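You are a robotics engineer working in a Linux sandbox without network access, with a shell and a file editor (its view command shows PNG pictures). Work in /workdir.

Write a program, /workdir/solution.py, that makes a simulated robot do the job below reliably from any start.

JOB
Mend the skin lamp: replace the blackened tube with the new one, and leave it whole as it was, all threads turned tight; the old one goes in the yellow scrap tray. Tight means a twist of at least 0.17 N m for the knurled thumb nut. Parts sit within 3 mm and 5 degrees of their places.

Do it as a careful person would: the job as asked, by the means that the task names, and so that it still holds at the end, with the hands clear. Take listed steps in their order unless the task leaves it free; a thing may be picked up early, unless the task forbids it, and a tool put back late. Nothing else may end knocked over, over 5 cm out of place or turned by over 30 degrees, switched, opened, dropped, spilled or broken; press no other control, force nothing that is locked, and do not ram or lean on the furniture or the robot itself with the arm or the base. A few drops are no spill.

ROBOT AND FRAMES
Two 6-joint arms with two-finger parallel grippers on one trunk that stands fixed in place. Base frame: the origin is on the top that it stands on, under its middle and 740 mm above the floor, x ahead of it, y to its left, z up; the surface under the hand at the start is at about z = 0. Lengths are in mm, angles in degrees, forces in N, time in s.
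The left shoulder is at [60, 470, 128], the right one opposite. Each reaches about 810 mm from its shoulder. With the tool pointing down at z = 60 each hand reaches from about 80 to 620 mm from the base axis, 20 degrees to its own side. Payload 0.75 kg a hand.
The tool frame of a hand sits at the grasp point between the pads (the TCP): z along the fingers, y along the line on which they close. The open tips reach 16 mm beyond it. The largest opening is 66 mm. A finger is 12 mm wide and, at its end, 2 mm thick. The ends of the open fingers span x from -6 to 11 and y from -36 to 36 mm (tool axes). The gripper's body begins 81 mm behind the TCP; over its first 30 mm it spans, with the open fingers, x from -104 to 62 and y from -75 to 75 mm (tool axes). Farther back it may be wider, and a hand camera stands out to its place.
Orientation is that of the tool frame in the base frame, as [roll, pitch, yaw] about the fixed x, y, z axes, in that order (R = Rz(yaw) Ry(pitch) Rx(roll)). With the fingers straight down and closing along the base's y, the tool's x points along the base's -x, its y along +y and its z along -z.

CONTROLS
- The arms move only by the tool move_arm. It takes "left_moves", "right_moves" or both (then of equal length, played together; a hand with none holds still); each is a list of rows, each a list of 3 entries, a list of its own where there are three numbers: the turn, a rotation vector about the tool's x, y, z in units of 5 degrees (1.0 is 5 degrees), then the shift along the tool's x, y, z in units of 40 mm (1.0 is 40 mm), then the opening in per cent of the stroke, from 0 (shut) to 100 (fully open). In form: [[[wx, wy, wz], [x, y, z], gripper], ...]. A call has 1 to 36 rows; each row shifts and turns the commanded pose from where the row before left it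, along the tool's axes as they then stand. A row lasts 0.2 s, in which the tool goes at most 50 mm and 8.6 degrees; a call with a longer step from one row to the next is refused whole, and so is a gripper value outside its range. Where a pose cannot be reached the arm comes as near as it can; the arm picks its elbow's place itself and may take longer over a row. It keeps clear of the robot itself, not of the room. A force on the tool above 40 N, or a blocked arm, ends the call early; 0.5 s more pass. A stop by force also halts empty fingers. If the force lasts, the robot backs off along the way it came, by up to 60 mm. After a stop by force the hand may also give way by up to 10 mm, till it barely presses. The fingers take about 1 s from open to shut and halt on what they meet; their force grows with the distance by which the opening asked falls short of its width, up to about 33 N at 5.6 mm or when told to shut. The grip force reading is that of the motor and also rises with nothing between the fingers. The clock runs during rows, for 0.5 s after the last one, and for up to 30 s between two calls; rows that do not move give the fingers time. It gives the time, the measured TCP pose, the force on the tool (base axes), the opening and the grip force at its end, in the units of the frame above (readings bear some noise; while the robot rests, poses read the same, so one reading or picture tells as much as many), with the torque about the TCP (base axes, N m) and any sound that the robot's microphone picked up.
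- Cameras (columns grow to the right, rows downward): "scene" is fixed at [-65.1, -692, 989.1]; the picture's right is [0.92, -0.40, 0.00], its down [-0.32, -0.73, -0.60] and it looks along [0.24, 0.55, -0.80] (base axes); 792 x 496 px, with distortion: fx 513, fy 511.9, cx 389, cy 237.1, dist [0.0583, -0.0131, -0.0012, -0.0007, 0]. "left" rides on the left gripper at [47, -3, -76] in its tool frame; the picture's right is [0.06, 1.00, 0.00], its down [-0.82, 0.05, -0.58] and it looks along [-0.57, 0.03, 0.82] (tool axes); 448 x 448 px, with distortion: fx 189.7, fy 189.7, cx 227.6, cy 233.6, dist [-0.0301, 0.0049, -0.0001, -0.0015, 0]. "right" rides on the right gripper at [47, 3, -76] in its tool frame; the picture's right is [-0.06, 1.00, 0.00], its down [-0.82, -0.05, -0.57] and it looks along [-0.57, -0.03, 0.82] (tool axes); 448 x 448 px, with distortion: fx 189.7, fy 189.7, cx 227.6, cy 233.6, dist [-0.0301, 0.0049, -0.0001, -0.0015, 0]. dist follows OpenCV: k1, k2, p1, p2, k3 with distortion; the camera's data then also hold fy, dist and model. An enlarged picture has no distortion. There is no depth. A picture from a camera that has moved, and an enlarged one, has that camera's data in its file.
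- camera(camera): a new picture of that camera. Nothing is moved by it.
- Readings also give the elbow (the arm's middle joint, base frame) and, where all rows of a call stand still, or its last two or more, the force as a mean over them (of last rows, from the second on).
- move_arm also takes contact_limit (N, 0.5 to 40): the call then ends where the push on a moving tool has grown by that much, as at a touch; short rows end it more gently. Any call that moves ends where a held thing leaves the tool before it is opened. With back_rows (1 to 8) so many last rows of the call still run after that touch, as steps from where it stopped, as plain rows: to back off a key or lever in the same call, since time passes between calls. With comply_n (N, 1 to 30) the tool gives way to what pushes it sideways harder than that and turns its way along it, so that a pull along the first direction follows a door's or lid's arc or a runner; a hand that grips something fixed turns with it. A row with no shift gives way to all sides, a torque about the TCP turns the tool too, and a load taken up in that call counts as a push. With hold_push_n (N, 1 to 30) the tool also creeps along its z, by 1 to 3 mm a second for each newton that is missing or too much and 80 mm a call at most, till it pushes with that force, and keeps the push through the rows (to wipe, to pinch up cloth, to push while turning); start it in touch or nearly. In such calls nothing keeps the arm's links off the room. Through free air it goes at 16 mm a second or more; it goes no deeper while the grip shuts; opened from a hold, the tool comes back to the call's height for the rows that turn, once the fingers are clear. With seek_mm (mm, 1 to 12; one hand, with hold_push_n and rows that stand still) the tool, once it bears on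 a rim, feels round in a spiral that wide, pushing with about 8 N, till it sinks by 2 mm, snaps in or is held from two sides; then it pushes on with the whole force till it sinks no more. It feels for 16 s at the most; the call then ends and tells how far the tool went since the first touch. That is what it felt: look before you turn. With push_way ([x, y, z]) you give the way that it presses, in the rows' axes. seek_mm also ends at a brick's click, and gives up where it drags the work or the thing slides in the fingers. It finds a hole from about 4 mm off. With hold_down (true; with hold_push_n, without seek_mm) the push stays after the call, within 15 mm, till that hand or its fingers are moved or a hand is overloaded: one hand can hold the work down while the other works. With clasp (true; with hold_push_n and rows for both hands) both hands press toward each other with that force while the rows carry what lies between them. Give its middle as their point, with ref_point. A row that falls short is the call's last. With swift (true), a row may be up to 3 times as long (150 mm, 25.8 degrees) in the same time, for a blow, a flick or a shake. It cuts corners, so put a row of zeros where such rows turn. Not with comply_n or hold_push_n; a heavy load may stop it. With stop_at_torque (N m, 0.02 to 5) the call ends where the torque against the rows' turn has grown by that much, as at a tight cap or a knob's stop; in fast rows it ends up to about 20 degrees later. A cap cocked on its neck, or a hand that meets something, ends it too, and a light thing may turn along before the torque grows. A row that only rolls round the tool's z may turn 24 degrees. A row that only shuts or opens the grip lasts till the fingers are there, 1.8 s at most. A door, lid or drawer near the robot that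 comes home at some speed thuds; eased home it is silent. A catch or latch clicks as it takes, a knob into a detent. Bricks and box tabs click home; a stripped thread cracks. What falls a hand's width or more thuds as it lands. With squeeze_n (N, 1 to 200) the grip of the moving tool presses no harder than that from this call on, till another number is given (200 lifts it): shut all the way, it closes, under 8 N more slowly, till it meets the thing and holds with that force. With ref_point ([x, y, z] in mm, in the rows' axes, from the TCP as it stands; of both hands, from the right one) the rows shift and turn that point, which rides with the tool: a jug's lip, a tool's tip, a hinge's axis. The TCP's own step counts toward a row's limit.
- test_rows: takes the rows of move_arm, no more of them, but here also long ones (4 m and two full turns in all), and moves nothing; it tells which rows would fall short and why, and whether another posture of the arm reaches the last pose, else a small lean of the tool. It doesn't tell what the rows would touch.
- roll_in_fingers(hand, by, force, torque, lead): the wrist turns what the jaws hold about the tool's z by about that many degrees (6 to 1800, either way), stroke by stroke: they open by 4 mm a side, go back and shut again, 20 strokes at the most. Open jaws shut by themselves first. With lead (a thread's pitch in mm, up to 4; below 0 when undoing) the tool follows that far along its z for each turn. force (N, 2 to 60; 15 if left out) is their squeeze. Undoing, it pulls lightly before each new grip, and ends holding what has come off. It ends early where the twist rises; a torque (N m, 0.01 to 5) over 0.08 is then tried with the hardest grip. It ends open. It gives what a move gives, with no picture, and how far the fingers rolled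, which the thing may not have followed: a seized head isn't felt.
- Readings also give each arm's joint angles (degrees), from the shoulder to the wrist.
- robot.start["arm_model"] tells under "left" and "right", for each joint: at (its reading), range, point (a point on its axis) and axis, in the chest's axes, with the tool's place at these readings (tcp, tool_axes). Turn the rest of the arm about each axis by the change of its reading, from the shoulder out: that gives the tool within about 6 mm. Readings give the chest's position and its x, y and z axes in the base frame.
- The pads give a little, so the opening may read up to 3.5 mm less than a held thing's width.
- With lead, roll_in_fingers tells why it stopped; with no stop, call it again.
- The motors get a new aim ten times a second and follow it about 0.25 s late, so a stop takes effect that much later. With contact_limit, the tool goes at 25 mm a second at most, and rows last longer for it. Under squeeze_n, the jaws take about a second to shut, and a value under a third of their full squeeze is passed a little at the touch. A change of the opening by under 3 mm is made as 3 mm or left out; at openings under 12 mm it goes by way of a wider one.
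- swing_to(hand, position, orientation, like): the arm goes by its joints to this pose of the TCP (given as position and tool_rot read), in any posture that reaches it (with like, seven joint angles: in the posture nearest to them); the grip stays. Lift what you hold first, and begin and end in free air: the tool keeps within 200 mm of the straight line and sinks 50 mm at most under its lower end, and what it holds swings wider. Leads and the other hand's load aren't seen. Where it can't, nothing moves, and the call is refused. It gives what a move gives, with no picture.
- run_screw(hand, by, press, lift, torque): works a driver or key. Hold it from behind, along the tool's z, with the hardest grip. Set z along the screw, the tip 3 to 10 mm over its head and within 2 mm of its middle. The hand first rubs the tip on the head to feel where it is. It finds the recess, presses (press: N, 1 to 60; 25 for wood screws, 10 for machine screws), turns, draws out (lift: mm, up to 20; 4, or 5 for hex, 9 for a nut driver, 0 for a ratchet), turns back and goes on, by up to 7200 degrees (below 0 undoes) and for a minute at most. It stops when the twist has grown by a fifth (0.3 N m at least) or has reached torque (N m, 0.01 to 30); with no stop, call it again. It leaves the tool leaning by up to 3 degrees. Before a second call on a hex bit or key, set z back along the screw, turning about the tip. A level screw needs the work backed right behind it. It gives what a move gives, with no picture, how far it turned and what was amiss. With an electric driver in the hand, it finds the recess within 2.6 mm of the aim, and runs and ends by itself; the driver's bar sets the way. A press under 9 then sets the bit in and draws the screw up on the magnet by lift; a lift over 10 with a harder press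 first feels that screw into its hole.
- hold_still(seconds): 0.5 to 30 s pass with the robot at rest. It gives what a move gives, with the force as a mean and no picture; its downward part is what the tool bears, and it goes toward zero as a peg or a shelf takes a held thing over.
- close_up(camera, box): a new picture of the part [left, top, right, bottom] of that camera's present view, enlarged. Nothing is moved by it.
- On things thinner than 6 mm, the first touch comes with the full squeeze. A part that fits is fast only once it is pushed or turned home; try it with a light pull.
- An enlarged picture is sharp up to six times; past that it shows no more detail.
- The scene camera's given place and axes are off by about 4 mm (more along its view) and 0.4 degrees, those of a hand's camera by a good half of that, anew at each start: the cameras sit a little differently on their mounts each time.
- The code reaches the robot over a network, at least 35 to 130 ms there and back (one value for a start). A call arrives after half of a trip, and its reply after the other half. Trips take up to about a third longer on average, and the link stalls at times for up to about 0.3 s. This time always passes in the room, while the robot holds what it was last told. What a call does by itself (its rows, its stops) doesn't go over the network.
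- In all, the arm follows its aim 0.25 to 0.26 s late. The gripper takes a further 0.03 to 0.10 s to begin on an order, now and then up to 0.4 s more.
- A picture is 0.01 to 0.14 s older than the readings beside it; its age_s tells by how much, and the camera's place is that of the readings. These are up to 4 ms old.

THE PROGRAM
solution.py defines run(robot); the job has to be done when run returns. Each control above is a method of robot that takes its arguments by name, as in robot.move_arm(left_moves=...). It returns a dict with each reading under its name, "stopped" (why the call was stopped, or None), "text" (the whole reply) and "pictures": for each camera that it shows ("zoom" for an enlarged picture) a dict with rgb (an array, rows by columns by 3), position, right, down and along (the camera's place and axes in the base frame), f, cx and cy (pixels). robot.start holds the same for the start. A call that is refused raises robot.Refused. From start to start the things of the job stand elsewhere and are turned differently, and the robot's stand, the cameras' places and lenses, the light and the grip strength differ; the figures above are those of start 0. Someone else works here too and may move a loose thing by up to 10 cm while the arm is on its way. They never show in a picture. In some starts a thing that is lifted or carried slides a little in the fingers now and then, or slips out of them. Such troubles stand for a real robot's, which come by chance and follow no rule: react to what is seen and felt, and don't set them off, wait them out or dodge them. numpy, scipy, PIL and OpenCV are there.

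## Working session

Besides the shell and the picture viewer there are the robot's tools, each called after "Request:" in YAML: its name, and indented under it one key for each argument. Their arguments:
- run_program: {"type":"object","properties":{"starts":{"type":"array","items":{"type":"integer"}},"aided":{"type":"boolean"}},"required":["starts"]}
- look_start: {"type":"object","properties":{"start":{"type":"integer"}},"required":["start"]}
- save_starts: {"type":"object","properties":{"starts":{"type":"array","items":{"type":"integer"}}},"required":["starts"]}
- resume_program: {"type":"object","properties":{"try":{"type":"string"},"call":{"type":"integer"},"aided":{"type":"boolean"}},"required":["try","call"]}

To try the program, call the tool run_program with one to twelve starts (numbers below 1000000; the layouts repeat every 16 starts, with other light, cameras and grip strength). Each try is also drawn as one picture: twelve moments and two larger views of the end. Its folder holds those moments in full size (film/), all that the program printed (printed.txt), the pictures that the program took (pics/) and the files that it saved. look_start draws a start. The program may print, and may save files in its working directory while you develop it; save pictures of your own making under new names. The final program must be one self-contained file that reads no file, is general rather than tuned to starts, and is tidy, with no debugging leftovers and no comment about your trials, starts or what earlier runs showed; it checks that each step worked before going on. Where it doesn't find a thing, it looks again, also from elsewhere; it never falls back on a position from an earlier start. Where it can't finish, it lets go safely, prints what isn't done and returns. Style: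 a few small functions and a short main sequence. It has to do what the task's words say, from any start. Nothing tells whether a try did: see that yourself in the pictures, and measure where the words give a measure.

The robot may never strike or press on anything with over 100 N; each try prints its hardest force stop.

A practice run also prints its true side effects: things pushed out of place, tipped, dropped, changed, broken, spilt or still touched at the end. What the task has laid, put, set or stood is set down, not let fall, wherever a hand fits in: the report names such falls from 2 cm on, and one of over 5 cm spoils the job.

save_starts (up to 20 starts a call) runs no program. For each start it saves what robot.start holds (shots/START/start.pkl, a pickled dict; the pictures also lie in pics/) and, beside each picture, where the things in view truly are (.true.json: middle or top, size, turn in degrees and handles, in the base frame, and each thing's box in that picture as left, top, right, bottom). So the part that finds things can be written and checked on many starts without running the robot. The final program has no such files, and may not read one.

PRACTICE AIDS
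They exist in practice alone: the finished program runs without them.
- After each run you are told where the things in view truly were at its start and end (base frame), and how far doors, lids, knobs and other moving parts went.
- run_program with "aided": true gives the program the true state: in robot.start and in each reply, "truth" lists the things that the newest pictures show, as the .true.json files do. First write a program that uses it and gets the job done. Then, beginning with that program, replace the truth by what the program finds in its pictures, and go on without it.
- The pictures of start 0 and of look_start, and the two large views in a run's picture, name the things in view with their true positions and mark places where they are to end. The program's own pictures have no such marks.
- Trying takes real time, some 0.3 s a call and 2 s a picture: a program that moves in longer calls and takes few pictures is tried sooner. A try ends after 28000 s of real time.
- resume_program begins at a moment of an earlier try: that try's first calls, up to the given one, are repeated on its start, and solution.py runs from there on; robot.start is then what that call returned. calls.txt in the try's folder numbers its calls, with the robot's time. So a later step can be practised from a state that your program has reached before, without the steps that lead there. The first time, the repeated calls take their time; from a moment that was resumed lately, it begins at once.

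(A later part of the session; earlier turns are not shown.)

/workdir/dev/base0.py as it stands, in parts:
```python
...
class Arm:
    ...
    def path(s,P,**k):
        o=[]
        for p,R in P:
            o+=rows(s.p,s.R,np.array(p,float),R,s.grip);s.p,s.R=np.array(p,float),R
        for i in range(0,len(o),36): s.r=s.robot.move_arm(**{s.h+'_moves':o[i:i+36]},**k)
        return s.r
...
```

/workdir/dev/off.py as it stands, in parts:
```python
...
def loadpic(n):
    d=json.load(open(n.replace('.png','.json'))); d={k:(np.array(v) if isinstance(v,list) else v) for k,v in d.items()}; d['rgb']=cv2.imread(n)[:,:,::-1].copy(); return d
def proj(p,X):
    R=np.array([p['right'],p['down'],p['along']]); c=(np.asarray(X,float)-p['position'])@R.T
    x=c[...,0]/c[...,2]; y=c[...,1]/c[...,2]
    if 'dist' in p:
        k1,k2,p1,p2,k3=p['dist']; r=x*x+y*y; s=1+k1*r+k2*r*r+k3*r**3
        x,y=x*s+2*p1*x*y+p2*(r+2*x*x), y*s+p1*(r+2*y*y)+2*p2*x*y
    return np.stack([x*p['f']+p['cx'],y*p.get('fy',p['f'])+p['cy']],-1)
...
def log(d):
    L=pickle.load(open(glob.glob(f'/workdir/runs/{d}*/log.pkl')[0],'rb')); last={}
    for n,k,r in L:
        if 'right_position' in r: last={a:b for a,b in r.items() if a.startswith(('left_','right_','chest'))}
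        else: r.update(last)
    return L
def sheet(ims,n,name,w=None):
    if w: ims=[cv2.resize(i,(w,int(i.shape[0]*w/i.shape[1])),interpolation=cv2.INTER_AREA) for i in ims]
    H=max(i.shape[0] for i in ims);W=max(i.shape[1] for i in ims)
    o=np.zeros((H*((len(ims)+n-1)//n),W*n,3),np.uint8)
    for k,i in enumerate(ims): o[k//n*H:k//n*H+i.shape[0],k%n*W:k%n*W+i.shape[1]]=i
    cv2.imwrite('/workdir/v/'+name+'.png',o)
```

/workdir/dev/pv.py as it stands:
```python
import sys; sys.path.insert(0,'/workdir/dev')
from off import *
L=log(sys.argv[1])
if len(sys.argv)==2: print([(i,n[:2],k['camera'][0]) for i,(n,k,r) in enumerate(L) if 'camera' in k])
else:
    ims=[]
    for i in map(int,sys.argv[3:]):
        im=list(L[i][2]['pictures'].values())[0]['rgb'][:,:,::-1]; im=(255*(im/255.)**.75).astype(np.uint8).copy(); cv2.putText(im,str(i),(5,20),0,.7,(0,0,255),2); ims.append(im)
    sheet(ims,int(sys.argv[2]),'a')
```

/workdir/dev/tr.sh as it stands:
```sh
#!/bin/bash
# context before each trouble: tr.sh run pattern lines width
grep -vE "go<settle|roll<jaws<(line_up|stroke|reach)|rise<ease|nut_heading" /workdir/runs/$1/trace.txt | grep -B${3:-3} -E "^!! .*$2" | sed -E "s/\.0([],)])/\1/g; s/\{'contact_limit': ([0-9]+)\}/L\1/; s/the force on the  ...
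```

Request:
run_program:
  starts: [33,37,41,52,53,55,100,102]
  aided: true

```text
start 33: the program ran to its end; ended at 1651 s after 886 calls; force stops 0; side effects: none; picture: runs/030_start33/film.png
truly, at the start (base frame, mm): lamp front cover middle [134.0, -130.0, 43.0], turned -90.0 degrees; white tube middle [84.0, -130.0, 30.0], turned -90.0 degrees; new tube middle [304.0, -340.0, 8.0], turned -91.0 degrees; knurled thumb nut middle [134.0, -43.0, 53.0], turned -90.0 degrees; knurled thumb nut middle [134.0, -217.0, 53.0], turned -90.0 degrees; blackened tube middle [184.0, -130.0, 30.0], turned -90.0 degrees; yellow scrap tray top [254.0, 160.0, 4.0], turned -90.0 degrees; lens tissue box middle [559.0, 420.0, 25.0], turned -79.0 degrees; tube packing rest middle [254.0, -470.0, 10.0], turned -90.0 degrees; leaflet middle [442.0, -153.0, 133.0], turned -86.0 degrees; yellow scrap tray middle [254.0, 160.0, 14.0], turned -90.0 degrees; skin lamp body middle [134.0, -198.0, 28.0], turned -90.0 degrees; drying beads tub middle [559.0, 800.0, 45.0], turned -102.0 degrees
truly, at the end (base frame, mm): lamp front cover middle [130.0, -144.0, 43.0], turned -88.0 degrees; white tube middle [79.0, -146.0, 30.0], turned -88.0 degrees; new tube middle [179.0, -142.0, 30.0], turned -88.0 degrees; knurled thumb nut middle [126.0, -57.0, 53.0], turned 34.0 degrees; knurled thumb nut middle [132.0, -231.0, 53.0], turned -174.0 degrees; blackened tube middle [253.0, 161.0, 12.0], turned -89.0 degrees; yellow scrap tray top [255.0, 159.0, 4.0], turned -90.0 degrees; tube packing rest middle [254.0, -470.0, 10.0], turned -90.0 degrees; lens tissue box middle [559.0, 420.0, 25.0], turned -79.0 degrees; yellow scrap tray middle [255.0, 159.0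, 14.0], turned -90.0 degrees; leaflet middle [478.0, -150.0, 133.0], turned -90.0 degrees
drops ['nut']
take_off_nut: the nut slipped out of the fingers
take_off_nut: the nut isn't on its stud
take_off_nut: the right arm can't get there
take_off_nut: the lying nut isn't where it was
take_off_nut: the nut isn't where it was
take_off_nut: the nut isn't where it was
The lamp is mended.
calls 886 real 1712

start 37: the program ran to its end; ended at 1593 s after 848 calls; force stops 0; side effects: none; picture: runs/030_start37/film.png
truly, at the start (base frame, mm): lamp front cover middle [134.0, -130.0, 43.0], turned -90.0 degrees; white tube middle [84.0, -130.0, 30.0], turned -90.0 degrees; new tube middle [265.0, -341.0, 8.0], turned 86.0 degrees; knurled thumb nut middle [134.0, -43.0, 53.0], turned -90.0 degrees; knurled thumb nut middle [134.0, -217.0, 53.0], turned -90.0 degrees; blackened tube middle [184.0, -130.0, 30.0], turned -90.0 degrees; yellow scrap tray top [254.0, 160.0, 4.0], turned -90.0 degrees; lens tissue box middle [559.0, 420.0, 25.0], turned -79.0 degrees; leaflet middle [452.0, -223.0, 133.0], turned -102.0 degrees; tube packing rest middle [219.0, -477.0, 10.0], turned -98.0 degrees; skin lamp body middle [134.0, -198.0, 28.0], turned -90.0 degrees; yellow scrap tray middle [254.0, 160.0, 14.0], turned -90.0 degrees; drying beads tub middle [559.0, 800.0, 45.0], turned -102.0 degrees
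truly, at the end (base frame, mm): lamp front cover middle [128.0, -145.0, 43.0], turned -88.0 degrees; white tube middle [78.0, -147.0, 30.0], turned -88.0 degrees; new tube middle [178.0, -144.0, 30.0], turned 92.0 degrees; knurled thumb nut middle [125.0, -59.0, 53.0], turned 28.0 degrees; knurled thumb nut middle [131.0, -232.0, 53.0], turned -172.0 degrees; blackened tube middle [251.0, 173.0, 12.0], turned -89.0 degrees; yellow scrap tray top [249.0, 161.0, 4.0], turned -90.0 degrees; tube packing rest middle [219.0, -477.0, 10.0], turned -98.0 degrees; leaflet middle [459.0, -225.0, 133.0], turned -103.0 degrees; lens tissue box middle [559.0, 420.0, 25.0], turned -79.0 degrees; yellow scrap tray middle [249.0, 161.0, 14.0], turned -90.0 degrees
drops ['old tube']
scrap_tube: the old tube slipped out of the fingers
scrap_tube: something is in the way of the fingers
scrap_tube: something is in the way of the fingers
scrap_tube: something is in the way of the fingers
scrap_tube: something is in the way of the fingers
scrap_tube: something is in the way of the fingers
The lamp is mended.
calls 848 real 1687

start 41: the program ran to its end; ended at 339 s after 202 calls; force stops 0; side effects: none; picture: runs/030_start41/film.png
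truly, at the start (base frame, mm): lamp front cover middle [134.0, -130.0, 43.0], turned -90.0 degrees; white tube middle [84.0, -130.0, 30.0], turned -90.0 degrees; new tube middle [222.0, -646.0, 8.0], turned 46.0 degrees; knurled thumb nut middle [134.0, -43.0, 53.0], turned -90.0 degrees; knurled thumb nut middle [134.0, -217.0, 53.0], turned -90.0 degrees; blackened tube middle [184.0, -130.0, 30.0], turned -90.0 degrees; yellow scrap tray top [254.0, 160.0, 4.0], turned -90.0 degrees; tube packing rest middle [194.0, -511.0, 10.0], turned -110.0 degrees; lens tissue box middle [559.0, 420.0, 25.0], turned -79.0 degrees; leaflet middle [472.0, -217.0, 133.0], turned -81.0 degrees; skin lamp body middle [134.0, -197.0, 28.0], turned -90.0 degrees; yellow scrap tray middle [254.0, 160.0, 14.0], turned -90.0 degrees; drying beads tub middle [559.0, 800.0, 45.0], turned -102.0 degrees
truly, at the end (base frame, mm): 
drops ['far']
take_off_nut: the nut slipped out of the fingers
take_off_nut: the nut isn't on its stud
take_off_nut: the hand doesn't come to rest over the nut
take_off_nut: the right arm can't get there
take_off_nut: the right arm can't get there
take_off_nut: the right arm can't get there
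take_off_nut: the right arm can't get there
take_off_nut: the right arm can't get there
clear_hands: the right arm can't get there
clear_hands: the right arm can't get there
clear_hands: the right arm can't get there
clear_hands: the right arm can't get there
clear_hands: the right arm can't get there
clear_hands: the right arm can't get there
clear_hands: the right arm can't get there
clear_hands: the right arm can't get there
Not done: take_off_nut, take_off_nut, take_off_cover, pull_out_tube, scrap_tube, clear_hands, put_in_tube, sight_lamp, put_on_cover, run_down_nut, tighten_nut, run_down_nut, tighten_nut
calls 202 real 393

start 52: the program ran to its end; ended at 463 s after 217 calls; force stops 0; side effects: none; picture: runs/030_start52/film.png
truly, at the start (base frame, mm): lamp front cover middle [134.0, -130.0, 43.0], turned -90.0 degrees; white tube middle [84.0, -130.0, 30.0], turned -90.0 degrees; new tube middle [296.0, -231.0, 8.0], turned -109.0 degrees; knurled thumb nut middle [134.0, -43.0, 53.0], turned -90.0 degrees; knurled thumb nut middle [134.0, -217.0, 53.0], turned -90.0 degrees; blackened tube middle [184.0, -130.0, 30.0], turned -90.0 degrees; yellow scrap tray top [254.0, 160.0, 4.0], turned -90.0 degrees; tube packing rest middle [254.0, -470.0, 10.0], turned -90.0 degrees; lens tissue box middle [559.0, 420.0, 25.0], turned -79.0 degrees; leaflet middle [474.0, -89.0, 133.0], turned -95.0 degrees; skin lamp body middle [134.0, -197.0, 28.0], turned -90.0 degrees; yellow scrap tray middle [254.0, 160.0, 14.0], turned -90.0 degrees; drying beads tub middle [559.0, 800.0, 45.0], turned -102.0 degrees
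truly, at the end (base frame, mm): lamp front cover middle [134.0, -133.0, 43.0], turned -90.0 degrees; white tube middle [84.0, -133.0, 30.0], turned -90.0 degrees; new tube middle [296.0, -231.0, 8.0], turned -109.0 degrees; knurled thumb nut middle [70.0, -18.0, 8.0], turned -5.0 degrees; knurled thumb nut middle [134.0, -220.0, 53.0], turned -90.0 degrees; blackened tube middle [184.0, -133.0, 30.0], turned -90.0 degrees; yellow scrap tray top [254.0, 160.0, 4.0], turned -90.0 degrees; tube packing rest middle [254.0, -470.0, 10.0], turned -90.0 degrees; lens tissue box middle [559.0, 420.0, 25.0], turned -79.0 degrees; yellow scrap tray middle [254.0, 160.0, 14.0], turned -90.0 degrees
drops ['nut', 'nut']
take_off_nut: the nut slipped out of the fingers
take_off_nut: the nut isn't on its stud
take_off_nut: the right arm can't get there
take_off_nut: the right arm can't get there
take_off_nut: something is in the way of the fingers
take_off_nut: the right arm can't get there
take_off_nut: the right arm can't get there
take_off_nut: something is in the way of the fingers
Not done: take_off_nut, take_off_nut, take_off_cover, pull_out_tube, scrap_tube, clear_hands, put_in_tube, sight_lamp, put_on_cover, run_down_nut, tighten_nut, run_down_nut, tighten_nut
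calls 217 real 503

start 53: the program ran to its end; ended at 1454 s after 709 calls; force stops 0; side effects: w lamp tube old was dropped, not set down; picture: runs/030_start53/film.png
truly, at the start (base frame, mm): lamp front cover middle [134.0, -130.0, 43.0], turned -90.0 degrees; white tube middle [84.0, -130.0, 30.0], turned -90.0 degrees; new tube middle [265.0, -341.0, 8.0], turned 86.0 degrees; knurled thumb nut middle [134.0, -43.0, 53.0], turned -90.0 degrees; knurled thumb nut middle [134.0, -217.0, 53.0], turned -90.0 degrees; blackened tube middle [184.0, -130.0, 30.0], turned -90.0 degrees; yellow scrap tray top [254.0, 160.0, 4.0], turned -90.0 degrees; lens tissue box middle [559.0, 420.0, 25.0], turned -79.0 degrees; leaflet middle [452.0, -223.0, 133.0], turned -102.0 degrees; tube packing rest middle [219.0, -477.0, 10.0], turned -98.0 degrees; yellow scrap tray middle [254.0, 160.0, 14.0], turned -90.0 degrees; drying beads tub middle [559.0, 800.0, 45.0], turned -102.0 degrees
truly, at the end (base frame, mm): lamp front cover middle [302.0, -736.0, 22.0], turned -88.0 degrees; white tube middle [81.0, -138.0, 30.0], turned -89.0 degrees; new tube middle [265.0, -341.0, 8.0], turned 86.0 degrees; knurled thumb nut middle [189.0, 3.0, 8.0], turned 73.0 degrees; knurled thumb nut middle [212.0, -290.0, 8.0], turned -154.0 degrees; blackened tube middle [382.0, 4.0, 8.0], turned -87.0 degrees; yellow scrap tray top [271.0, 174.0, 4.0], turned -83.0 degrees; tube packing rest middle [219.0, -477.0, 10.0], turned -98.0 degrees; leaflet middle [455.0, -224.0, 133.0], turned -103.0 degrees; lens tissue box middle [559.0, 420.0, 25.0], turned -79.0 degrees; yellow scrap tray middle [271.0, 174.0, 14.0], turned -83.0 degrees
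drops ['nut', 'old tube']
take_off_nut: the nut slipped out of the fingers
take_off_nut: the nut isn't on its stud
scrap_tube: the old tube slipped out of the fingers
scrap_tube: something is in the way of the fingers
scrap_tube: something is in the way of the fingers
scrap_tube: something is in the way of the fingers
scrap_tube: something is in the way of the fingers
scrap_tube: something is in the way of the fingers
scrap_tube: something is in the way of the fingers
scrap_tube: something is in the way of the fingers
Not done: scrap_tube, clear_hands, put_in_tube, sight_lamp, put_on_cover, run_down_nut, tighten_nut, run_down_nut, tighten_nut
calls 709 real 1270

start 55: the program ran to its end; ended at 983 s after 460 calls; force stops 0; side effects: none; picture: runs/030_start55/film.png
truly, at the start (base frame, mm): lamp front cover middle [134.0, -130.0, 43.0], turned -90.0 degrees; white tube middle [84.0, -130.0, 30.0], turned -90.0 degrees; new tube middle [298.0, -407.0, 12.0], turned -154.0 degrees; knurled thumb nut middle [134.0, -43.0, 53.0], turned -90.0 degrees; knurled thumb nut middle [134.0, -217.0, 53.0], turned -90.0 degrees; blackened tube middle [184.0, -130.0, 30.0], turned -90.0 degrees; yellow scrap tray top [254.0, 160.0, 4.0], turned -90.0 degrees; lens tissue box middle [559.0, 420.0, 25.0], turned -79.0 degrees; tube packing rest middle [315.0, -374.0, 10.0], turned -93.0 degrees; yellow scrap tray middle [254.0, 160.0, 14.0], turned -90.0 degrees; drying beads tub middle [559.0, 800.0, 45.0], turned -102.0 degrees
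truly, at the end (base frame, mm): lamp front cover middle [134.0, -133.0, 43.0], turned -90.0 degrees; white tube middle [84.0, -133.0, 30.0], turned -90.0 degrees; new tube middle [298.0, -407.0, 12.0], turned -154.0 degrees; knurled thumb nut middle [60.0, -16.0, 8.0], turned 150.0 degrees; knurled thumb nut middle [134.0, -220.0, 53.0], turned -90.0 degrees; blackened tube middle [184.0, -133.0, 30.0], turned -90.0 degrees; yellow scrap tray top [254.0, 160.0, 4.0], turned -90.0 degrees; tube packing rest middle [315.0, -374.0, 10.0], turned -93.0 degrees; lens tissue box middle [559.0, 420.0, 25.0], turned -79.0 degrees; yellow scrap tray middle [254.0, 160.0, 14.0], turned -90.0 degrees
drops ['nut', 'nut']
take_off_nut: the nut slipped out of the fingers
take_off_nut: the nut isn't on its stud
take_off_nut: the hand doesn't come to rest over the lying nut
take_off_nut: the right arm can't get there
take_off_nut: the right arm can't get there
take_off_nut: the hand doesn't come to rest over the lying nut
take_off_nut: the right arm can't get there
take_off_nut: the lying nut isn't where it was
Not done: take_off_nut, take_off_nut, take_off_cover, pull_out_tube, scrap_tube, clear_hands, put_in_tube, sight_lamp, put_on_cover, run_down_nut, tighten_nut, run_down_nut, tighten_nut
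calls 460 real 953

start 100: the program ran to its end; ended at 1384 s after 733 calls; force stops 0; side effects: none; picture: runs/030_start100/film.png
truly, at the start (base frame, mm): lamp front cover middle [134.0, -130.0, 43.0], turned -90.0 degrees; white tube middle [84.0, -130.0, 30.0], turned -90.0 degrees; new tube middle [296.0, -231.0, 8.0], turned -109.0 degrees; knurled thumb nut middle [134.0, -43.0, 53.0], turned -90.0 degrees; knurled thumb nut middle [134.0, -217.0, 53.0], turned -90.0 degrees; blackened tube middle [184.0, -130.0, 30.0], turned -90.0 degrees; yellow scrap tray top [254.0, 160.0, 4.0], turned -90.0 degrees; tube packing rest middle [254.0, -470.0, 10.0], turned -90.0 degrees; lens tissue box middle [559.0, 420.0, 25.0], turned -79.0 degrees; leaflet middle [474.0, -89.0, 133.0], turned -95.0 degrees; skin lamp body middle [134.0, -198.0, 28.0], turned -90.0 degrees; drying beads tub middle [559.0, 800.0, 45.0], turned -102.0 degrees; yellow scrap tray middle [254.0, 160.0, 14.0], turned -90.0 degrees
truly, at the end (base frame, mm): lamp front cover middle [131.0, -136.0, 43.0], turned -90.0 degrees; white tube middle [81.0, -136.0, 30.0], turned -90.0 degrees; new tube middle [181.0, -136.0, 30.0], turned -90.0 degrees; knurled thumb nut middle [131.0, -49.0, 53.0], turned -141.0 degrees; knurled thumb nut middle [130.0, -223.0, 53.0], turned -174.0 degrees; blackened tube middle [255.0, 162.0, 12.0], turned -90.0 degrees; yellow scrap tray top [250.0, 160.0, 4.0], turned -89.0 degrees; tube packing rest middle [254.0, -470.0, 10.0], turned -90.0 degrees; lens tissue box middle [559.0, 420.0, 25.0], turned -79.0 degrees; yellow scrap tray middle [250.0, 160.0, 14.0], turned -89.0 degrees
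drops ['far']
take_off_nut: the nut slipped out of the fingers
take_off_nut: the nut isn't on its stud
take_off_nut: the hand doesn't come to rest over the nut
take_off_nut: the hand doesn't come to rest over the nut
take_off_nut: something is in the way of the fingers
take_off_nut: the hand doesn't come to rest over the nut
The lamp is mended.
calls 733 real 1444

start 102: the program ran to its end; ended at 2244 s after 924 calls; force stops 0; side effects: none; picture: runs/030_start102/film.png
truly, at the start (base frame, mm): lamp front cover middle [134.0, -130.0, 43.0], turned -90.0 degrees; white tube middle [84.0, -130.0, 30.0], turned -90.0 degrees; new tube middle [337.0, -359.0, 11.0], turned -17.0 degrees; knurled thumb nut middle [134.0, -43.0, 53.0], turned -90.0 degrees; knurled thumb nut middle [134.0, -217.0, 53.0], turned -90.0 degrees; blackened tube middle [184.0, -130.0, 30.0], turned -90.0 degrees; yellow scrap tray top [254.0, 160.0, 4.0], turned -90.0 degrees; leaflet middle [480.0, -68.0, 133.0], turned -101.0 degrees; yellow scrap tray middle [254.0, 160.0, 14.0], turned -90.0 degrees; tube packing rest middle [372.0, -406.0, 10.0], turned -124.0 degrees; skin lamp body middle [134.0, -198.0, 28.0], turned -90.0 degrees
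truly, at the end (base frame, mm): lamp front cover middle [300.0, -737.0, 22.0], turned -91.0 degrees; white tube middle [81.0, -137.0, 30.0], turned -91.0 degrees; new tube middle [337.0, -359.0, 11.0], turned -17.0 degrees; knurled thumb nut middle [186.0, 19.0, 8.0], turned 111.0 degrees; knurled thumb nut middle [211.0, -286.0, 8.0], turned -163.0 degrees; blackened tube middle [178.0, -114.0, 34.0], turned -96.0 degrees; yellow scrap tray top [254.0, 160.0, 4.0], turned -90.0 degrees; tube packing rest middle [372.0, -406.0, 10.0], turned -124.0 degrees; lens tissue box middle [559.0, 420.0, 25.0], turned -79.0 degrees; yellow scrap tray middle [254.0, 160.0, 14.0], turned -90.0 degrees
drops ['far']
take_off_nut: the nut slipped out of the fingers
take_off_nut: the nut isn't on its stud
take_off_nut: something is in the way of the fingers
scrap_tube: the old tube slipped out of the fingers
scrap_tube: the old tube can't be found
scrap_tube: the old tube isn't where it was
scrap_tube: the old tube isn't where it was
scrap_tube: the old tube isn't where it was
scrap_tube: something is in the way of the fingers
scrap_tube: the old tube can't be found
scrap_tube: the old tube can't be found
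Not done: scrap_tube, clear_hands, put_in_tube, sight_lamp, put_on_cover, run_down_nut, tighten_nut, run_down_nut, tighten_nut
calls 924 real 2064
```

```bash
cd /workdir; dev/tr.sh 030_start102 "tube slipped" 9 150; awk '/tube slipped/{p=1} p' runs/030_start102/trace.txt | grep -E "old tube (300|20|110) |TROUBLE|short" | grep -vE "None \[\([0-9]+, 0\.[0-3]" | sed -E "s/\.0([],)])/\1/g; s/, /,/g; s/old tube//; s/ \[\(\[.*//" | head -50 | cut -c1-110
```

```text
 #418 828.3 l go<rise<pull_out_tube [181.6,-101.1,30] J -12.0 F [-1,4.4,-6.8] w 14.3 
 #419 829.3 l go<rise<pull_out_tube [181.2,-99.7,30.2] J -11.9 F [-2.8,8.5,-9.4] w 14.3 
 #420 830.2 l go<rise<pull_out_tube [180.5,-98.9,30.4] J -11.8 F [-2.8,8.5,-11.5] w 14.3 
 #421 831.2 l go<rise<pull_out_tube [180.4,-99.9,35] J -12.5 F [0.3,-2.5,-5.3] w 14.3 ['heard: pop']
== scrap_tube [] #421
 #424 834.6 r roll<jaws<release [156.1,-222.6,30.6] J 134.3 F [0.2,-0.3,0.4] w 5.9 
 #425 838.0 r go<rise<release [152.6,-228,90.5] J 136.7 F [-0.4,1,-7.3] w 5.9 
 #426 839.3 l go<rise<scrap_tube [179.2,-98.2,61.5] J -12.4 F [0.6,-3.8,-6.6] w 14.3 
 #427 841.2 l go<travel<slipping [179.7,-98.8,93.7] J -12.1 F [-1.6,5.6,-1.4] w 0.0 row 6 the held thing left the tool; 
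!! TROUBLE ('the old tube slipped out of the fingers',) #427
!! TROUBLE ('the  slipped out of the fingers',) #427
  @438  300 None [(42,0.4),(34,0.33)]
  @438  300 None [(53,0.51),(42,0.4)]
  @438  300 None [(44,0.42),(42,0.4)]
  @440  300 None [(43,0.41),(37,0.36)]
  @440  300 None [(51,0.49),(31,0.3)]
  @442  300 None [(44,0.42),(34,0.33)]
  @442  300 None [(42,0.4),(38,0.37)]
  @442  300 None [(47,0.45),(42,0.4)]
  @444  300 None [(43,0.41),(38,0.37)]
  @444  300 None [(48,0.46),(40,0.38)]
  @454  300 None [(46,0.44),(44,0.42)]
  @454  300 None [(45,0.43),(36,0.35)]
  @456  300 None [(43,0.41),(42,0.4)]
  @456  300 None [(56,0.54),(39,0.38)]
  @456  300 None [(46,0.44),(42,0.4)]
  @458  300 None [(51,0.49),(39,0.38)]
  @458  300 None [(45,0.43),(37,0.36)]
  @460  300 None [(49,0.47),(39,0.38)]
  @460  300 None [(51,0.49),(46,0.44)]
  @462  300 None [(47,0.45),(38,0.37)]
  @462  300 None [(47,0.45),(37,0.36)]
  @462  300 None [(44,0.42),(41,0.39)]
  @462  300 None [(48,0.46),(34,0.33)]
  @470  300 None [(49,0.47),(32,0.31)]
  @472  300 None [(51,0.49),(42,0.4)]
  @472  300 None [(44,0.42),(30,0.29)]
  @474  300 None [(42,0.4),(37,0.36)]
  @474  300 None [(50,0.48),(37,0.36)]
  @474  300 None [(53,0.51),(43,0.41)]
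  @476  300 None [(51,0.49),(31,0.3)]
  @476  300 None [(42,0.4),(32,0.31)]
  @480  300 None [(47,0.47),(36,0.35)]
  @480  300 None [(49,0.47),(39,0.38)]
  @480  300 None [(46,0.44),(33,0.32)]
  @488  300 None [(47,0.45),(35,0.34)]
  @490  300 None [(52,0.5),(42,0.4)]
!! TROUBLE ("the  can't be found",) #490
  @495  300 None [(42,0.4),(34,0.33)]
  @495  300 None [(42,0.4),(42,0.4)]
  @497  300 None [(46,0.44),(32,0.31)]
  @497  300 None [(44,0.42),(27,0.26)]
  @499  300 None [(42,0.4),(26,0.25)]
  @499  300 None [(42,0.4),(41,0.39)]
  @501  300 None [(49,0.47),(35,0.34)]
  @501  300 None [(52,0.5),(41,0.39)]
  @505  300 None [(40,0.45),(39,0.38)]
  @505  300 None [(35,0.44),(33,0.32)]
  @509  300 None [(48,0.46),(38,0.37)]
  @511  300 None [(44,0.42),(43,0.41)]
```

```bash
cd /workdir && dev/tr.sh 030_start41 "come to rest" 16 150 | head -20;  dev/tr.sh 030_start41 "get there" 7 150 | head -14; echo; dev/tr.sh 030_start100 "come to rest" 6 150 | head -8
```

```text
 #113 212.6 r go<travel<slipping [49,30.1,91.5] J -155.4 F [-0.2,17.9,0.5] w 66.0 
 @114 nut 20 [50.5,71.1,5.2,0.1,-0,-115] [(52,0.65)] []
 #115 215.0 r go<travel<slipping [48.6,30.2,94.2] J -155.3 F [0.2,26,1.8] w 66.0 
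 @116 nut 20 [50.1,71,4.7,0.1,-0,-115] [(53,0.66)] []
 #117 217.4 r go<travel<slipping [48.4,30.8,97.5] J -155.3 F [0.9,21.8,0.1] w 66.0 
 @118 nut 20 [50.1,70.9,4,0.1,-0,-115] [(54,0.68)] []
 #119 219.8 r go<travel<slipping [48.5,30.4,98.3] J -155.3 F [1,26.1,1.7] w 66.0 
 @120 nut 20 [50.1,70.8,4,0.1,-0,-115] [(53,0.66)] []
 #121 222.1 r go<travel<slipping [48.3,29.6,100] J -154.9 F [-0.1,0.4,-3.8] w 66.0 
 @122 nut 20 [50,71.1,4.2,0.1,-0,-115] [(54,0.68)] []
 #123 224.4 r go<travel<slipping [48.4,29.9,100.4] J -154.9 F [-0.9,-8.9,-3.5] w 66.0 
 @124 nut 20 [50,71,4.1,0.1,-0.1,-115] [(55,0.69)] []
 #125 226.7 r go<travel<slipping [49.1,30.4,100.3] J -155.6 F [-0.2,-9.4,-2.1] w 66.0 
 @126 nut 20 [50.2,70.9,4.1,0.1,-0.1,-115] [(54,0.68)] []
 #127 229.1 r go<travel<slipping [49.2,32.3,99.7] J -155.4 F [0,-7.2,-1.5] w 66.0 
 @128 nut 20 [49.9,71,4.2,0.2,-0.1,-115] [(55,0.69)] []
!! TROUBLE ("the hand doesn't come to rest over the nut",) #128
== spot_nut [87,0.72] #136
 #137 257.9 r go<travel<slipping [53.3,-3.2,258.3] J 90.8 F [0.9,-15.7,-7.2] w 66.0 
 @138 lamp 110 None [(285,0.68),(168,0.35)] []
 @139 nut 170 [43.4,62.9,42.7,-0.1,-0,90] [(30,0.38)] []
 @139 nut 170 [48.3,72,1.1,0.1,0,90] [(50,0.62)] []
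 #141 261.1 l go<travel<slipping [299.9,470.2,319] J -0.1 F [3,-0.2,-1.7] w 66.0 
 #143 266.5 r go<travel<slipping [51,41.6,124.3] J 130.3 F [0.3,-17.1,-3.2] w 66.0 ["right hand out of reach,approached as far as the arm can: row 19 
!! TROUBLE ("the right arm can't get there",) #143
 #144 268.5 l go<travel<slipping [300,470.2,319.3] J -0.1 F [-1.7,0.1,-6.8] w 66.0 
 #145 269.2 r roll<jaws<release [51,41.6,124.3] J 130.3 F [1.8,-16.8,-2.8] w 66.0 
 #146 270.0 r go<rise<release [51,41.6,124.3] J 130.3 F [0.9,-17.7,-3.3] w 66.0 ["right hand out of reach,approached as far as the arm can: row 1 (row
!! TROUBLE ("the right arm can't get there",) #146
== take_off_nut [87] #146
== nut_spot [87] #146

 #126 233.0 r go<travel<slipping [107,28,96.3] J -157.2 F [-1,0.2,-2.5] w 65.9 
 @127 nut 20 [112.7,70.8,-0.8,0.1,-0.5,-120] [(79,0.99)] [([109,72,8],78,0),([134,-220,53],-90,0)]
 #128 235.5 r go<travel<slipping [107,27.8,96.7] J -157.2 F [-0.6,-1.7,-5.4] w 65.9 
 @129 nut 20 [112.8,70.7,-0.8,0.1,-0.4,-120] [(80,1)] [([109,72,8],78,0),([134,-220,53],-90,0)]
 #130 237.9 r go<travel<slipping [107.3,28.8,100.3] J -157.1 F [0.6,12.4,-1] w 65.9 
 @131 nut 20 [112.9,70.9,-0.8,0.1,-0.4,-120] [(80,1)] [([109,72,8],78,0),([134,-220,53],-90,0)]
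!! TROUBLE ("the hand doesn't come to rest over the nut",) #131
--
```

```bash
cd /workdir && grep -E "#14[36] " runs/030_start41/trace.txt | sed -E 's/.*w 66.0//' | cut -c1-420; awk '/tube slipped/{p=1} p' runs/030_start102/trace.txt | grep -E "old tube (300|20|110) \[|old tube 110|TROUBLE|short" | sed -E "s/\.0([],)])/\1/g; s/, /,/g; s/old tube//" | head -40 | cut -c1-130; python dev/pv.py 030_start102 3 438 440 444
```

```text
   ["right hand out of reach, approached as far as the arm can: row 19 (row 19: the arm would meet the robot's body; short by 12.0 mm and 3.0 degrees)"]
   ["right hand out of reach, approached as far as the arm can: row 1 (row 1: the arm would meet the robot's body; short by 3.0 mm and 0.0 degrees)"]
!! TROUBLE ('the  slipped out of the fingers',) #427
!! TROUBLE ("the  can't be found",) #490
  @513  300 [177.6,-122.9,27.2,7.1,0.3,87.8] [(63,0.61),(40,0.38)] [([179,-115,34],-94,57)]
  @537  300 [173.1,-121.8,14.9,-0.4,0,92] [(63,0.61),(48,0.46)] [([179,-115,34],-94,57)]
  @541  110 None [(46,0.44),(37,0.36)] [([179,-115,34],-94,57)]
  @541  20 [175.1,-119.8,12.5,1.9,0,91.4] [(46,0.44),(37,0.36)] [([179,-115,34],-94,57)]
  @543  110 None [(44,0.42),(28,0.27)] [([179,-115,34],-94,57)]
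!! TROUBLE ("the  isn't where it was",) #543
  @588  300 [165.7,-119.5,32.4,11.9,0.2,88.3] [(56,0.54),(40,0.38)] [([179,-115,34],-94,57)]
  @622  300 [345.4,-736,13.7,-9.1,0.3,92.1] [(63,0.61),(48,0.46)] [([179,-115,34],-94,57)]
  @626  110 None [(52,0.5),(30,0.29)] [([179,-115,34],-94,57)]
  @626  20 [344.9,-732,16.1,9.1,-0.2,-89.3] [(52,0.5),(30,0.29)] [([179,-115,34],-94,57)]
  @628  110 None [(52,0.5),(32,0.31)] [([179,-115,34],-94,57)]
  @628  20 [344.9,-732.5,16.2,7.1,-0.2,-89.3] [(52,0.5),(47,0.45)] [([179,-115,34],-94,57)]
  @629  110 [345,-732.5,17.5,5.7,-0.1,-89.6] [(55,0.53),(34,0.33)] [([179,-115,34],-94,57)]
  @633  110 None [(46,0.44),(28,0.28)] [([179,-115,34],-94,57)]
  @633  20 [347.4,-734.9,13.2,5.9,11.8,-90.5] [(46,0.44),(46,0.44)] [([179,-115,34],-94,57)]
  @635  110 None [(47,0.45),(34,0.33)] [([179,-115,34],-94,57)]
  @635  20 [346.9,-735.3,11.8,7.4,11.7,-90.4] [(47,0.45),(42,0.4)] [([179,-115,34],-94,57)]
  @638  110 None [(48,0.46),(32,0.31)] [([179,-115,34],-94,57)]
  @638  20 [346.9,-736.3,9.6,8.9,11.7,-90.5] [(48,0.46),(40,0.38)] [([179,-115,34],-94,57)]
  @641  110 None [(46,0.44),(33,0.32)] [([179,-115,34],-94,57)]
  @641  20 [346.7,-737.5,7.7,10.1,11.6,-90.5] [(46,0.44),(42,0.4)] [([179,-115,34],-94,57)]
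  @646  110 None [(48,0.46),(30,0.29)] [([179,-115,34],-94,57)]
  @646  20 [347.3,-739.2,4.9,11.7,11.6,-90.8] [(48,0.46),(42,0.4)] [([179,-115,34],-94,57)]
  @650  110 None [(43,0.41),(24,0.24)] [([179,-115,34],-94,57)]
!! TROUBLE ("the  isn't where it was",) #650
  @679  300 [427.3,77,46.5,-0.3,0,74.9] [(66,0.63),(38,0.37)] [([179,-115,34],-94,57)]
  @682  110 None [(35,0.34),(22,0.21)] [([179,-115,34],-94,57)]
!! TROUBLE ("the  isn't where it was",) #682
  @723  300 [589.6,113.3,30.7,-17.2,0,165] [(60,0.58),(41,0.39)] [([179,-115,34],-94,57)]
  @761  300 [169.1,-113.1,26.4,17.7,-1.1,86.9] [(85,0.82),(35,0.34)] [([179,-115,34],-94,57)]
  @765  110 None [(37,0.36),(32,0.31)] [([179,-115,34],-94,57)]
  @765  20 [171.5,-116.6,12.3,17.7,-1,86.2] [(46,0.44),(43,0.41)] [([179,-115,34],-94,57)]
  @767  110 None [(41,0.39),(32,0.31)] [([179,-115,34],-94,57)]
  @767  20 [185.8,-118.4,14.1,17.2,-1.3,83] [(45,0.43),(45,0.43)] [([179,-115,34],-94,57)]
  @769  110 None [(48,0.46),(40,0.38)] [([179,-115,34],-94,57)]
  @769  20 [183.9,-118.4,14.9,17.6,-1.2,82.2] [(48,0.46),(37,0.45)] [([179,-115,34],-94,57)]
  @770  110 None [(46,0.44),(41,0.39)] [([179,-115,34],-94,57)]
  @770  20 [183.7,-117.1,14.8,17.4,-1.2,82.4] [(47,0.45),(38,0.37)] [([179,-115,34],-94,57)]
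```

View /workdir/v/a.png

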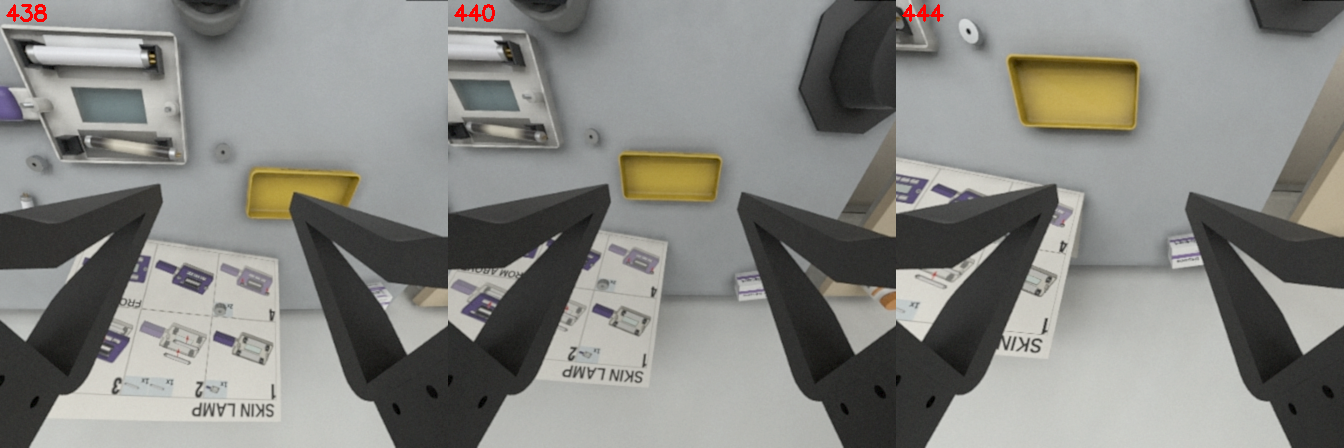

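```bash
cd /workdir && python dev/pv.py 030_start102 3 513 541 543 761 765 770; for f in runs/0*/trace.txt; do awk -v f=$f '/jaws<grip/{g=$0; d=0} /DROP/{d=1} /TROUBLE.*slipped/{ if(!d){match(g,/\[[^]]*\]/); a=substr(g,RSTART,RLENGTH); match(p,/\[[^]]*\]/); print substr(f,6,12), $4,$5, a, substr(p,RSTART,RLENGTH)} } {p=$0}' $f; done
```

```text
021_start36/ nut slipped [136.3, -222.7, 66.0] [269.8, -129.0, 95.2]
021_start37/ cover slipped [132.4, -141.7, 65.2] [131.0, -146.2, 136.2]
021_start40/ cover slipped [130.7, -125.4, 65.4] [131.2, -128.5, 138.9]
023_start16/ nut slipped [135.2, -49.0, 67.3] [172.8, 3.3, 96.0]
023_start16/ nut slipped [190.9, 19.2, 68.5] [189.4, 13.3, 91.8]
023_start22/ nut slipped [136.3, -48.1, 69.3] [175.3, 8.5, 100.0]
023_start22/ nut slipped [136.0, -226.9, 66.6] [186.3, -267.2, 96.7]
023_start23/ nut slipped [128.8, -38.7, 73.4] [183.6, 24.5, 104.4]
023_start25/ nut slipped [135.5, -42.5, 65.7] [169.1, 8.0, 95.6]
023_start25/ nut slipped [135.4, -219.8, 65.0] [201.5, -272.1, 93.3]
024_start45/ cover slipped [130.8, -126.9, 62.2] [303.4, -740.2, 76.5]
025_start33/ nut slipped [140.6, -55.3, 71.2] [191.1, 12.9, 99.5]
025_start37/ nut slipped [203.6, -2.0, 17.8] [123.6, -38.5, 68.0]
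025_start37/ nut slipped [130.7, -64.1, 62.4] [134.9, -48.9, 82.2]
025_start37/ nut slipped [143.4, -68.3, 63.4] [132.3, -60.6, 107.6]
025_start37/ nut slipped [134.4, -65.9, 63.9] [133.2, -65.4, 120.0]
025_start39/ cover slipped [126.1, -125.7, 69.1] [153.9, -224.1, 144.2]
025_start43/ nut slipped [137.7, -229.2, 71.8] [221.8, -295.0, 95.3]
025_start43/ cover slipped [137.7, -142.3, 66.0] [136.3, -146.1, 106.3]
026_start33/ old tube [182.2, -105.2, 37.0] [180.2, -100.9, 71.6]
026_start43/ nut slipped [139.5, -55.9, 71.7] [88.3, 76.6, 105.6]
027_start33/ nut slipped [279.6, -703.0, 15.2] [278.2, -699.6, 78.1]
030_start102 old tube [182.4, -103.1, 30.1] [179.7, -98.8, 93.7]
```

View /workdir/v/a.png

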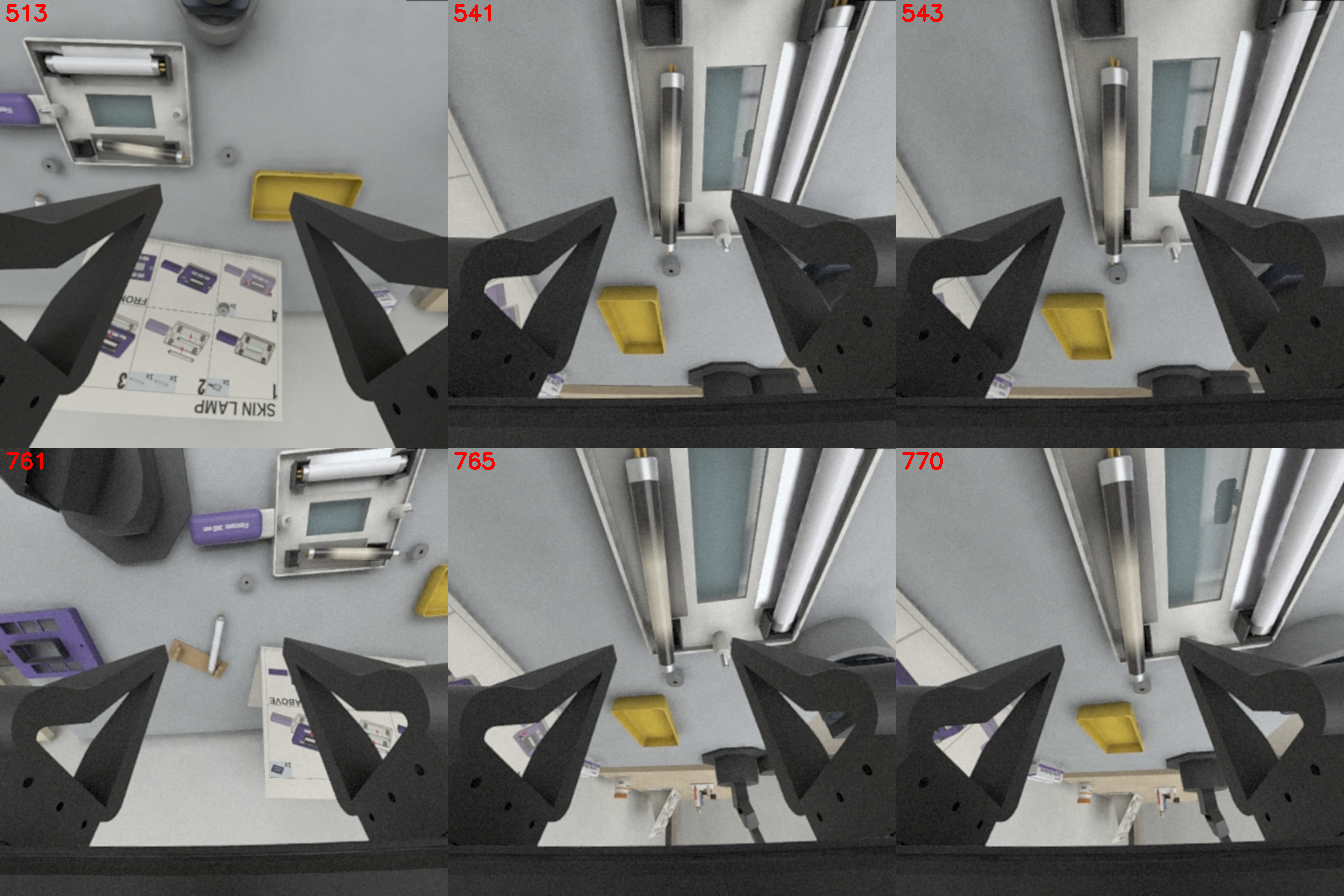

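```bash
cd /workdir && python - <<'E'
import sys; sys.path.insert(0,'/workdir/dev')
from off import *
p=loadpic('/workdir/start0/pics/000_scene.png'); ims=[]
def mark(im,p):
    for r,z in ((60,0),(45,0)):
        a=np.linspace(0,6.28,40)
        for q in proj(p,np.c_[r*np.cos(a),r*np.sin(a),0*a+z]): cv2.circle(im,tuple(int(x) for x in q),1,(0,0,255),-1)
    for z in range(0,500,50): cv2.circle(im,tuple(int(x) for x in np.clip(proj(p,[0,0,z]),-999,999)),2,(0,255,0),-1)
    return im
ims.append(mark(p['rgb'][:,:,::-1].copy(),p)[:448,:448])
L=log('030_start41'); q=L[138][2]['pictures']['right']; ims.append(q['rgb'][:,:,::-1].copy())
L=log('030_start55'); i=[j for j,(n,k,r) in enumerate(L) if n=='close_up'][3]-1; q=L[i][2]['pictures']['right']; print(L[i][2]['right_position']); ims.append(q['rgb'][:,:,::-1].copy())
sheet(ims,3,'a')
E
dev/tr.sh 030_start52 "get there|in the way" 4 190 | cut -c1-230 | head -34
```

```text
[170.0, -157.0, 324.9]
 #108 200.8 l go<travel<slipping [298.8,470.7,319.5] J -0.1 F [-1.4,-0.1,-2.6] w 65.9 
 #110 209.6 r go<travel<slipping [82.6,-19.3,232.3] J -118.7 F [-0.8,-12.5,-4.3] w 65.9 
 #111 213.6 r go<travel<slipping [71.6,-12.7,100.8] J -158.4 F [0.1,3.7,3.4] w 65.9 
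 @112 nut 20 [72.9,-18.3,2.5,-0.2,0,-115] [(80,1)] [([70,-18,8],-5,0),([134,-220,53],-90,0)]
!! TROUBLE ("the right arm can't get there",) #113
--
 @124 nut 170 None [(20,0.29)] [([70,-18,8],-5,0),([134,-220,53],-90,0)]
 @124 nut 170 [69.2,-17.7,3,0.1,-0,90] [(65,0.9)] [([70,-18,8],-5,0),([134,-220,53],-90,0)]
 #126 247.8 l go<travel<slipping [300.5,470.1,321] J -0.3 F [-0.1,-0.7,-0.5] w 65.9 
 #128 254.6 r go<travel<slipping [70.3,-14.3,108.6] J 148.7 F [-0.2,6.4,3.1] w 65.9 ["right hand out of reach,approached as far as the arm can: row 27 (row 27: the arm would meet the robot's
!! TROUBLE ("the right arm can't get there",) #128
--
 #150 304.4 r go<lower<reach [73.4,-19.2,60.8] J -127.0 F [-0.5,-0.3,1.1] w 37.8 L6 row 8 T 
 #151 305.8 r go<lower<reach [73.4,-19.2,61] J -126.9 F [-0.7,-4,-0.6] w 37.8 L8 row 4 T 
 #152 307.5 r go<lower<reach [73.3,-19.6,60.9] J -127.0 F [-1.1,-4,0.2] w 37.8 L11 row 5 T 
 short 41.3 [ 0.63 0.17 41.28 0.11 0.38 -0.5 ]
!! TROUBLE ('something is in the way of the fingers',) #152
--
 #165 340.1 l go<travel<slipping [299.9,470.5,320.1] J -0.1 F [0.2,-0.3,-0.6] w 65.9 
 #167 348.7 r go<travel<slipping [69.1,-16.1,230.5] J -117.7 F [-1.6,-14.7,-6.7] w 65.9 
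 #168 352.7 r go<travel<slipping [68.7,-16.4,101.2] J -159.0 F [-0.2,3.4,3.6] w 65.9 
 @169 nut 20 [72.8,-19.1,1.9,-0.1,0,-115] [(80,1)] [([70,-18,8],-5,0),([134,-220,53],-90,0)]
!! TROUBLE ("the right arm can't get there",) #170
--
 @181 nut 170 None [(24,0.34)] [([70,-18,8],-5,0),([134,-220,53],-90,0)]
 @181 nut 170 [69.6,-18.1,3.7,0,-0,90] [(61,0.85)] [([70,-18,8],-5,0),([134,-220,53],-90,0)]
 #183 387.0 l go<travel<slipping [301.2,470.2,320] J -0.3 F [5.5,0.5,1.9] w 65.9 
 #185 393.0 r go<travel<slipping [71.2,-14.7,134] J 113.4 F [0.4,3.1,3.6] w 65.9 ["right hand out of reach,approached as far as the arm can: row 23 (row 23: the arm would meet the robot's bo
!! TROUBLE ("the right arm can't get there",) #185
--
 #209 443.9 r go<lower<reach [72.8,-20,60.7] J -93.1 F [-1.3,-4.4,-0.8] w 37.8 L6 row 7 T 
 #210 445.4 r go<lower<reach [72.9,-20,60.7] J -93.1 F [-1.6,-5.3,-0.4] w 37.8 L8 row 4 T 
 #211 446.9 r go<lower<reach [72.9,-20.1,60.6] J -92.5 F [-0.4,-4.9,-0.3] w 37.8 L11 row 5 T 
 short 41.5 [ 0.87 0.5 41.53 -0.14 0.09 -0.71]
```

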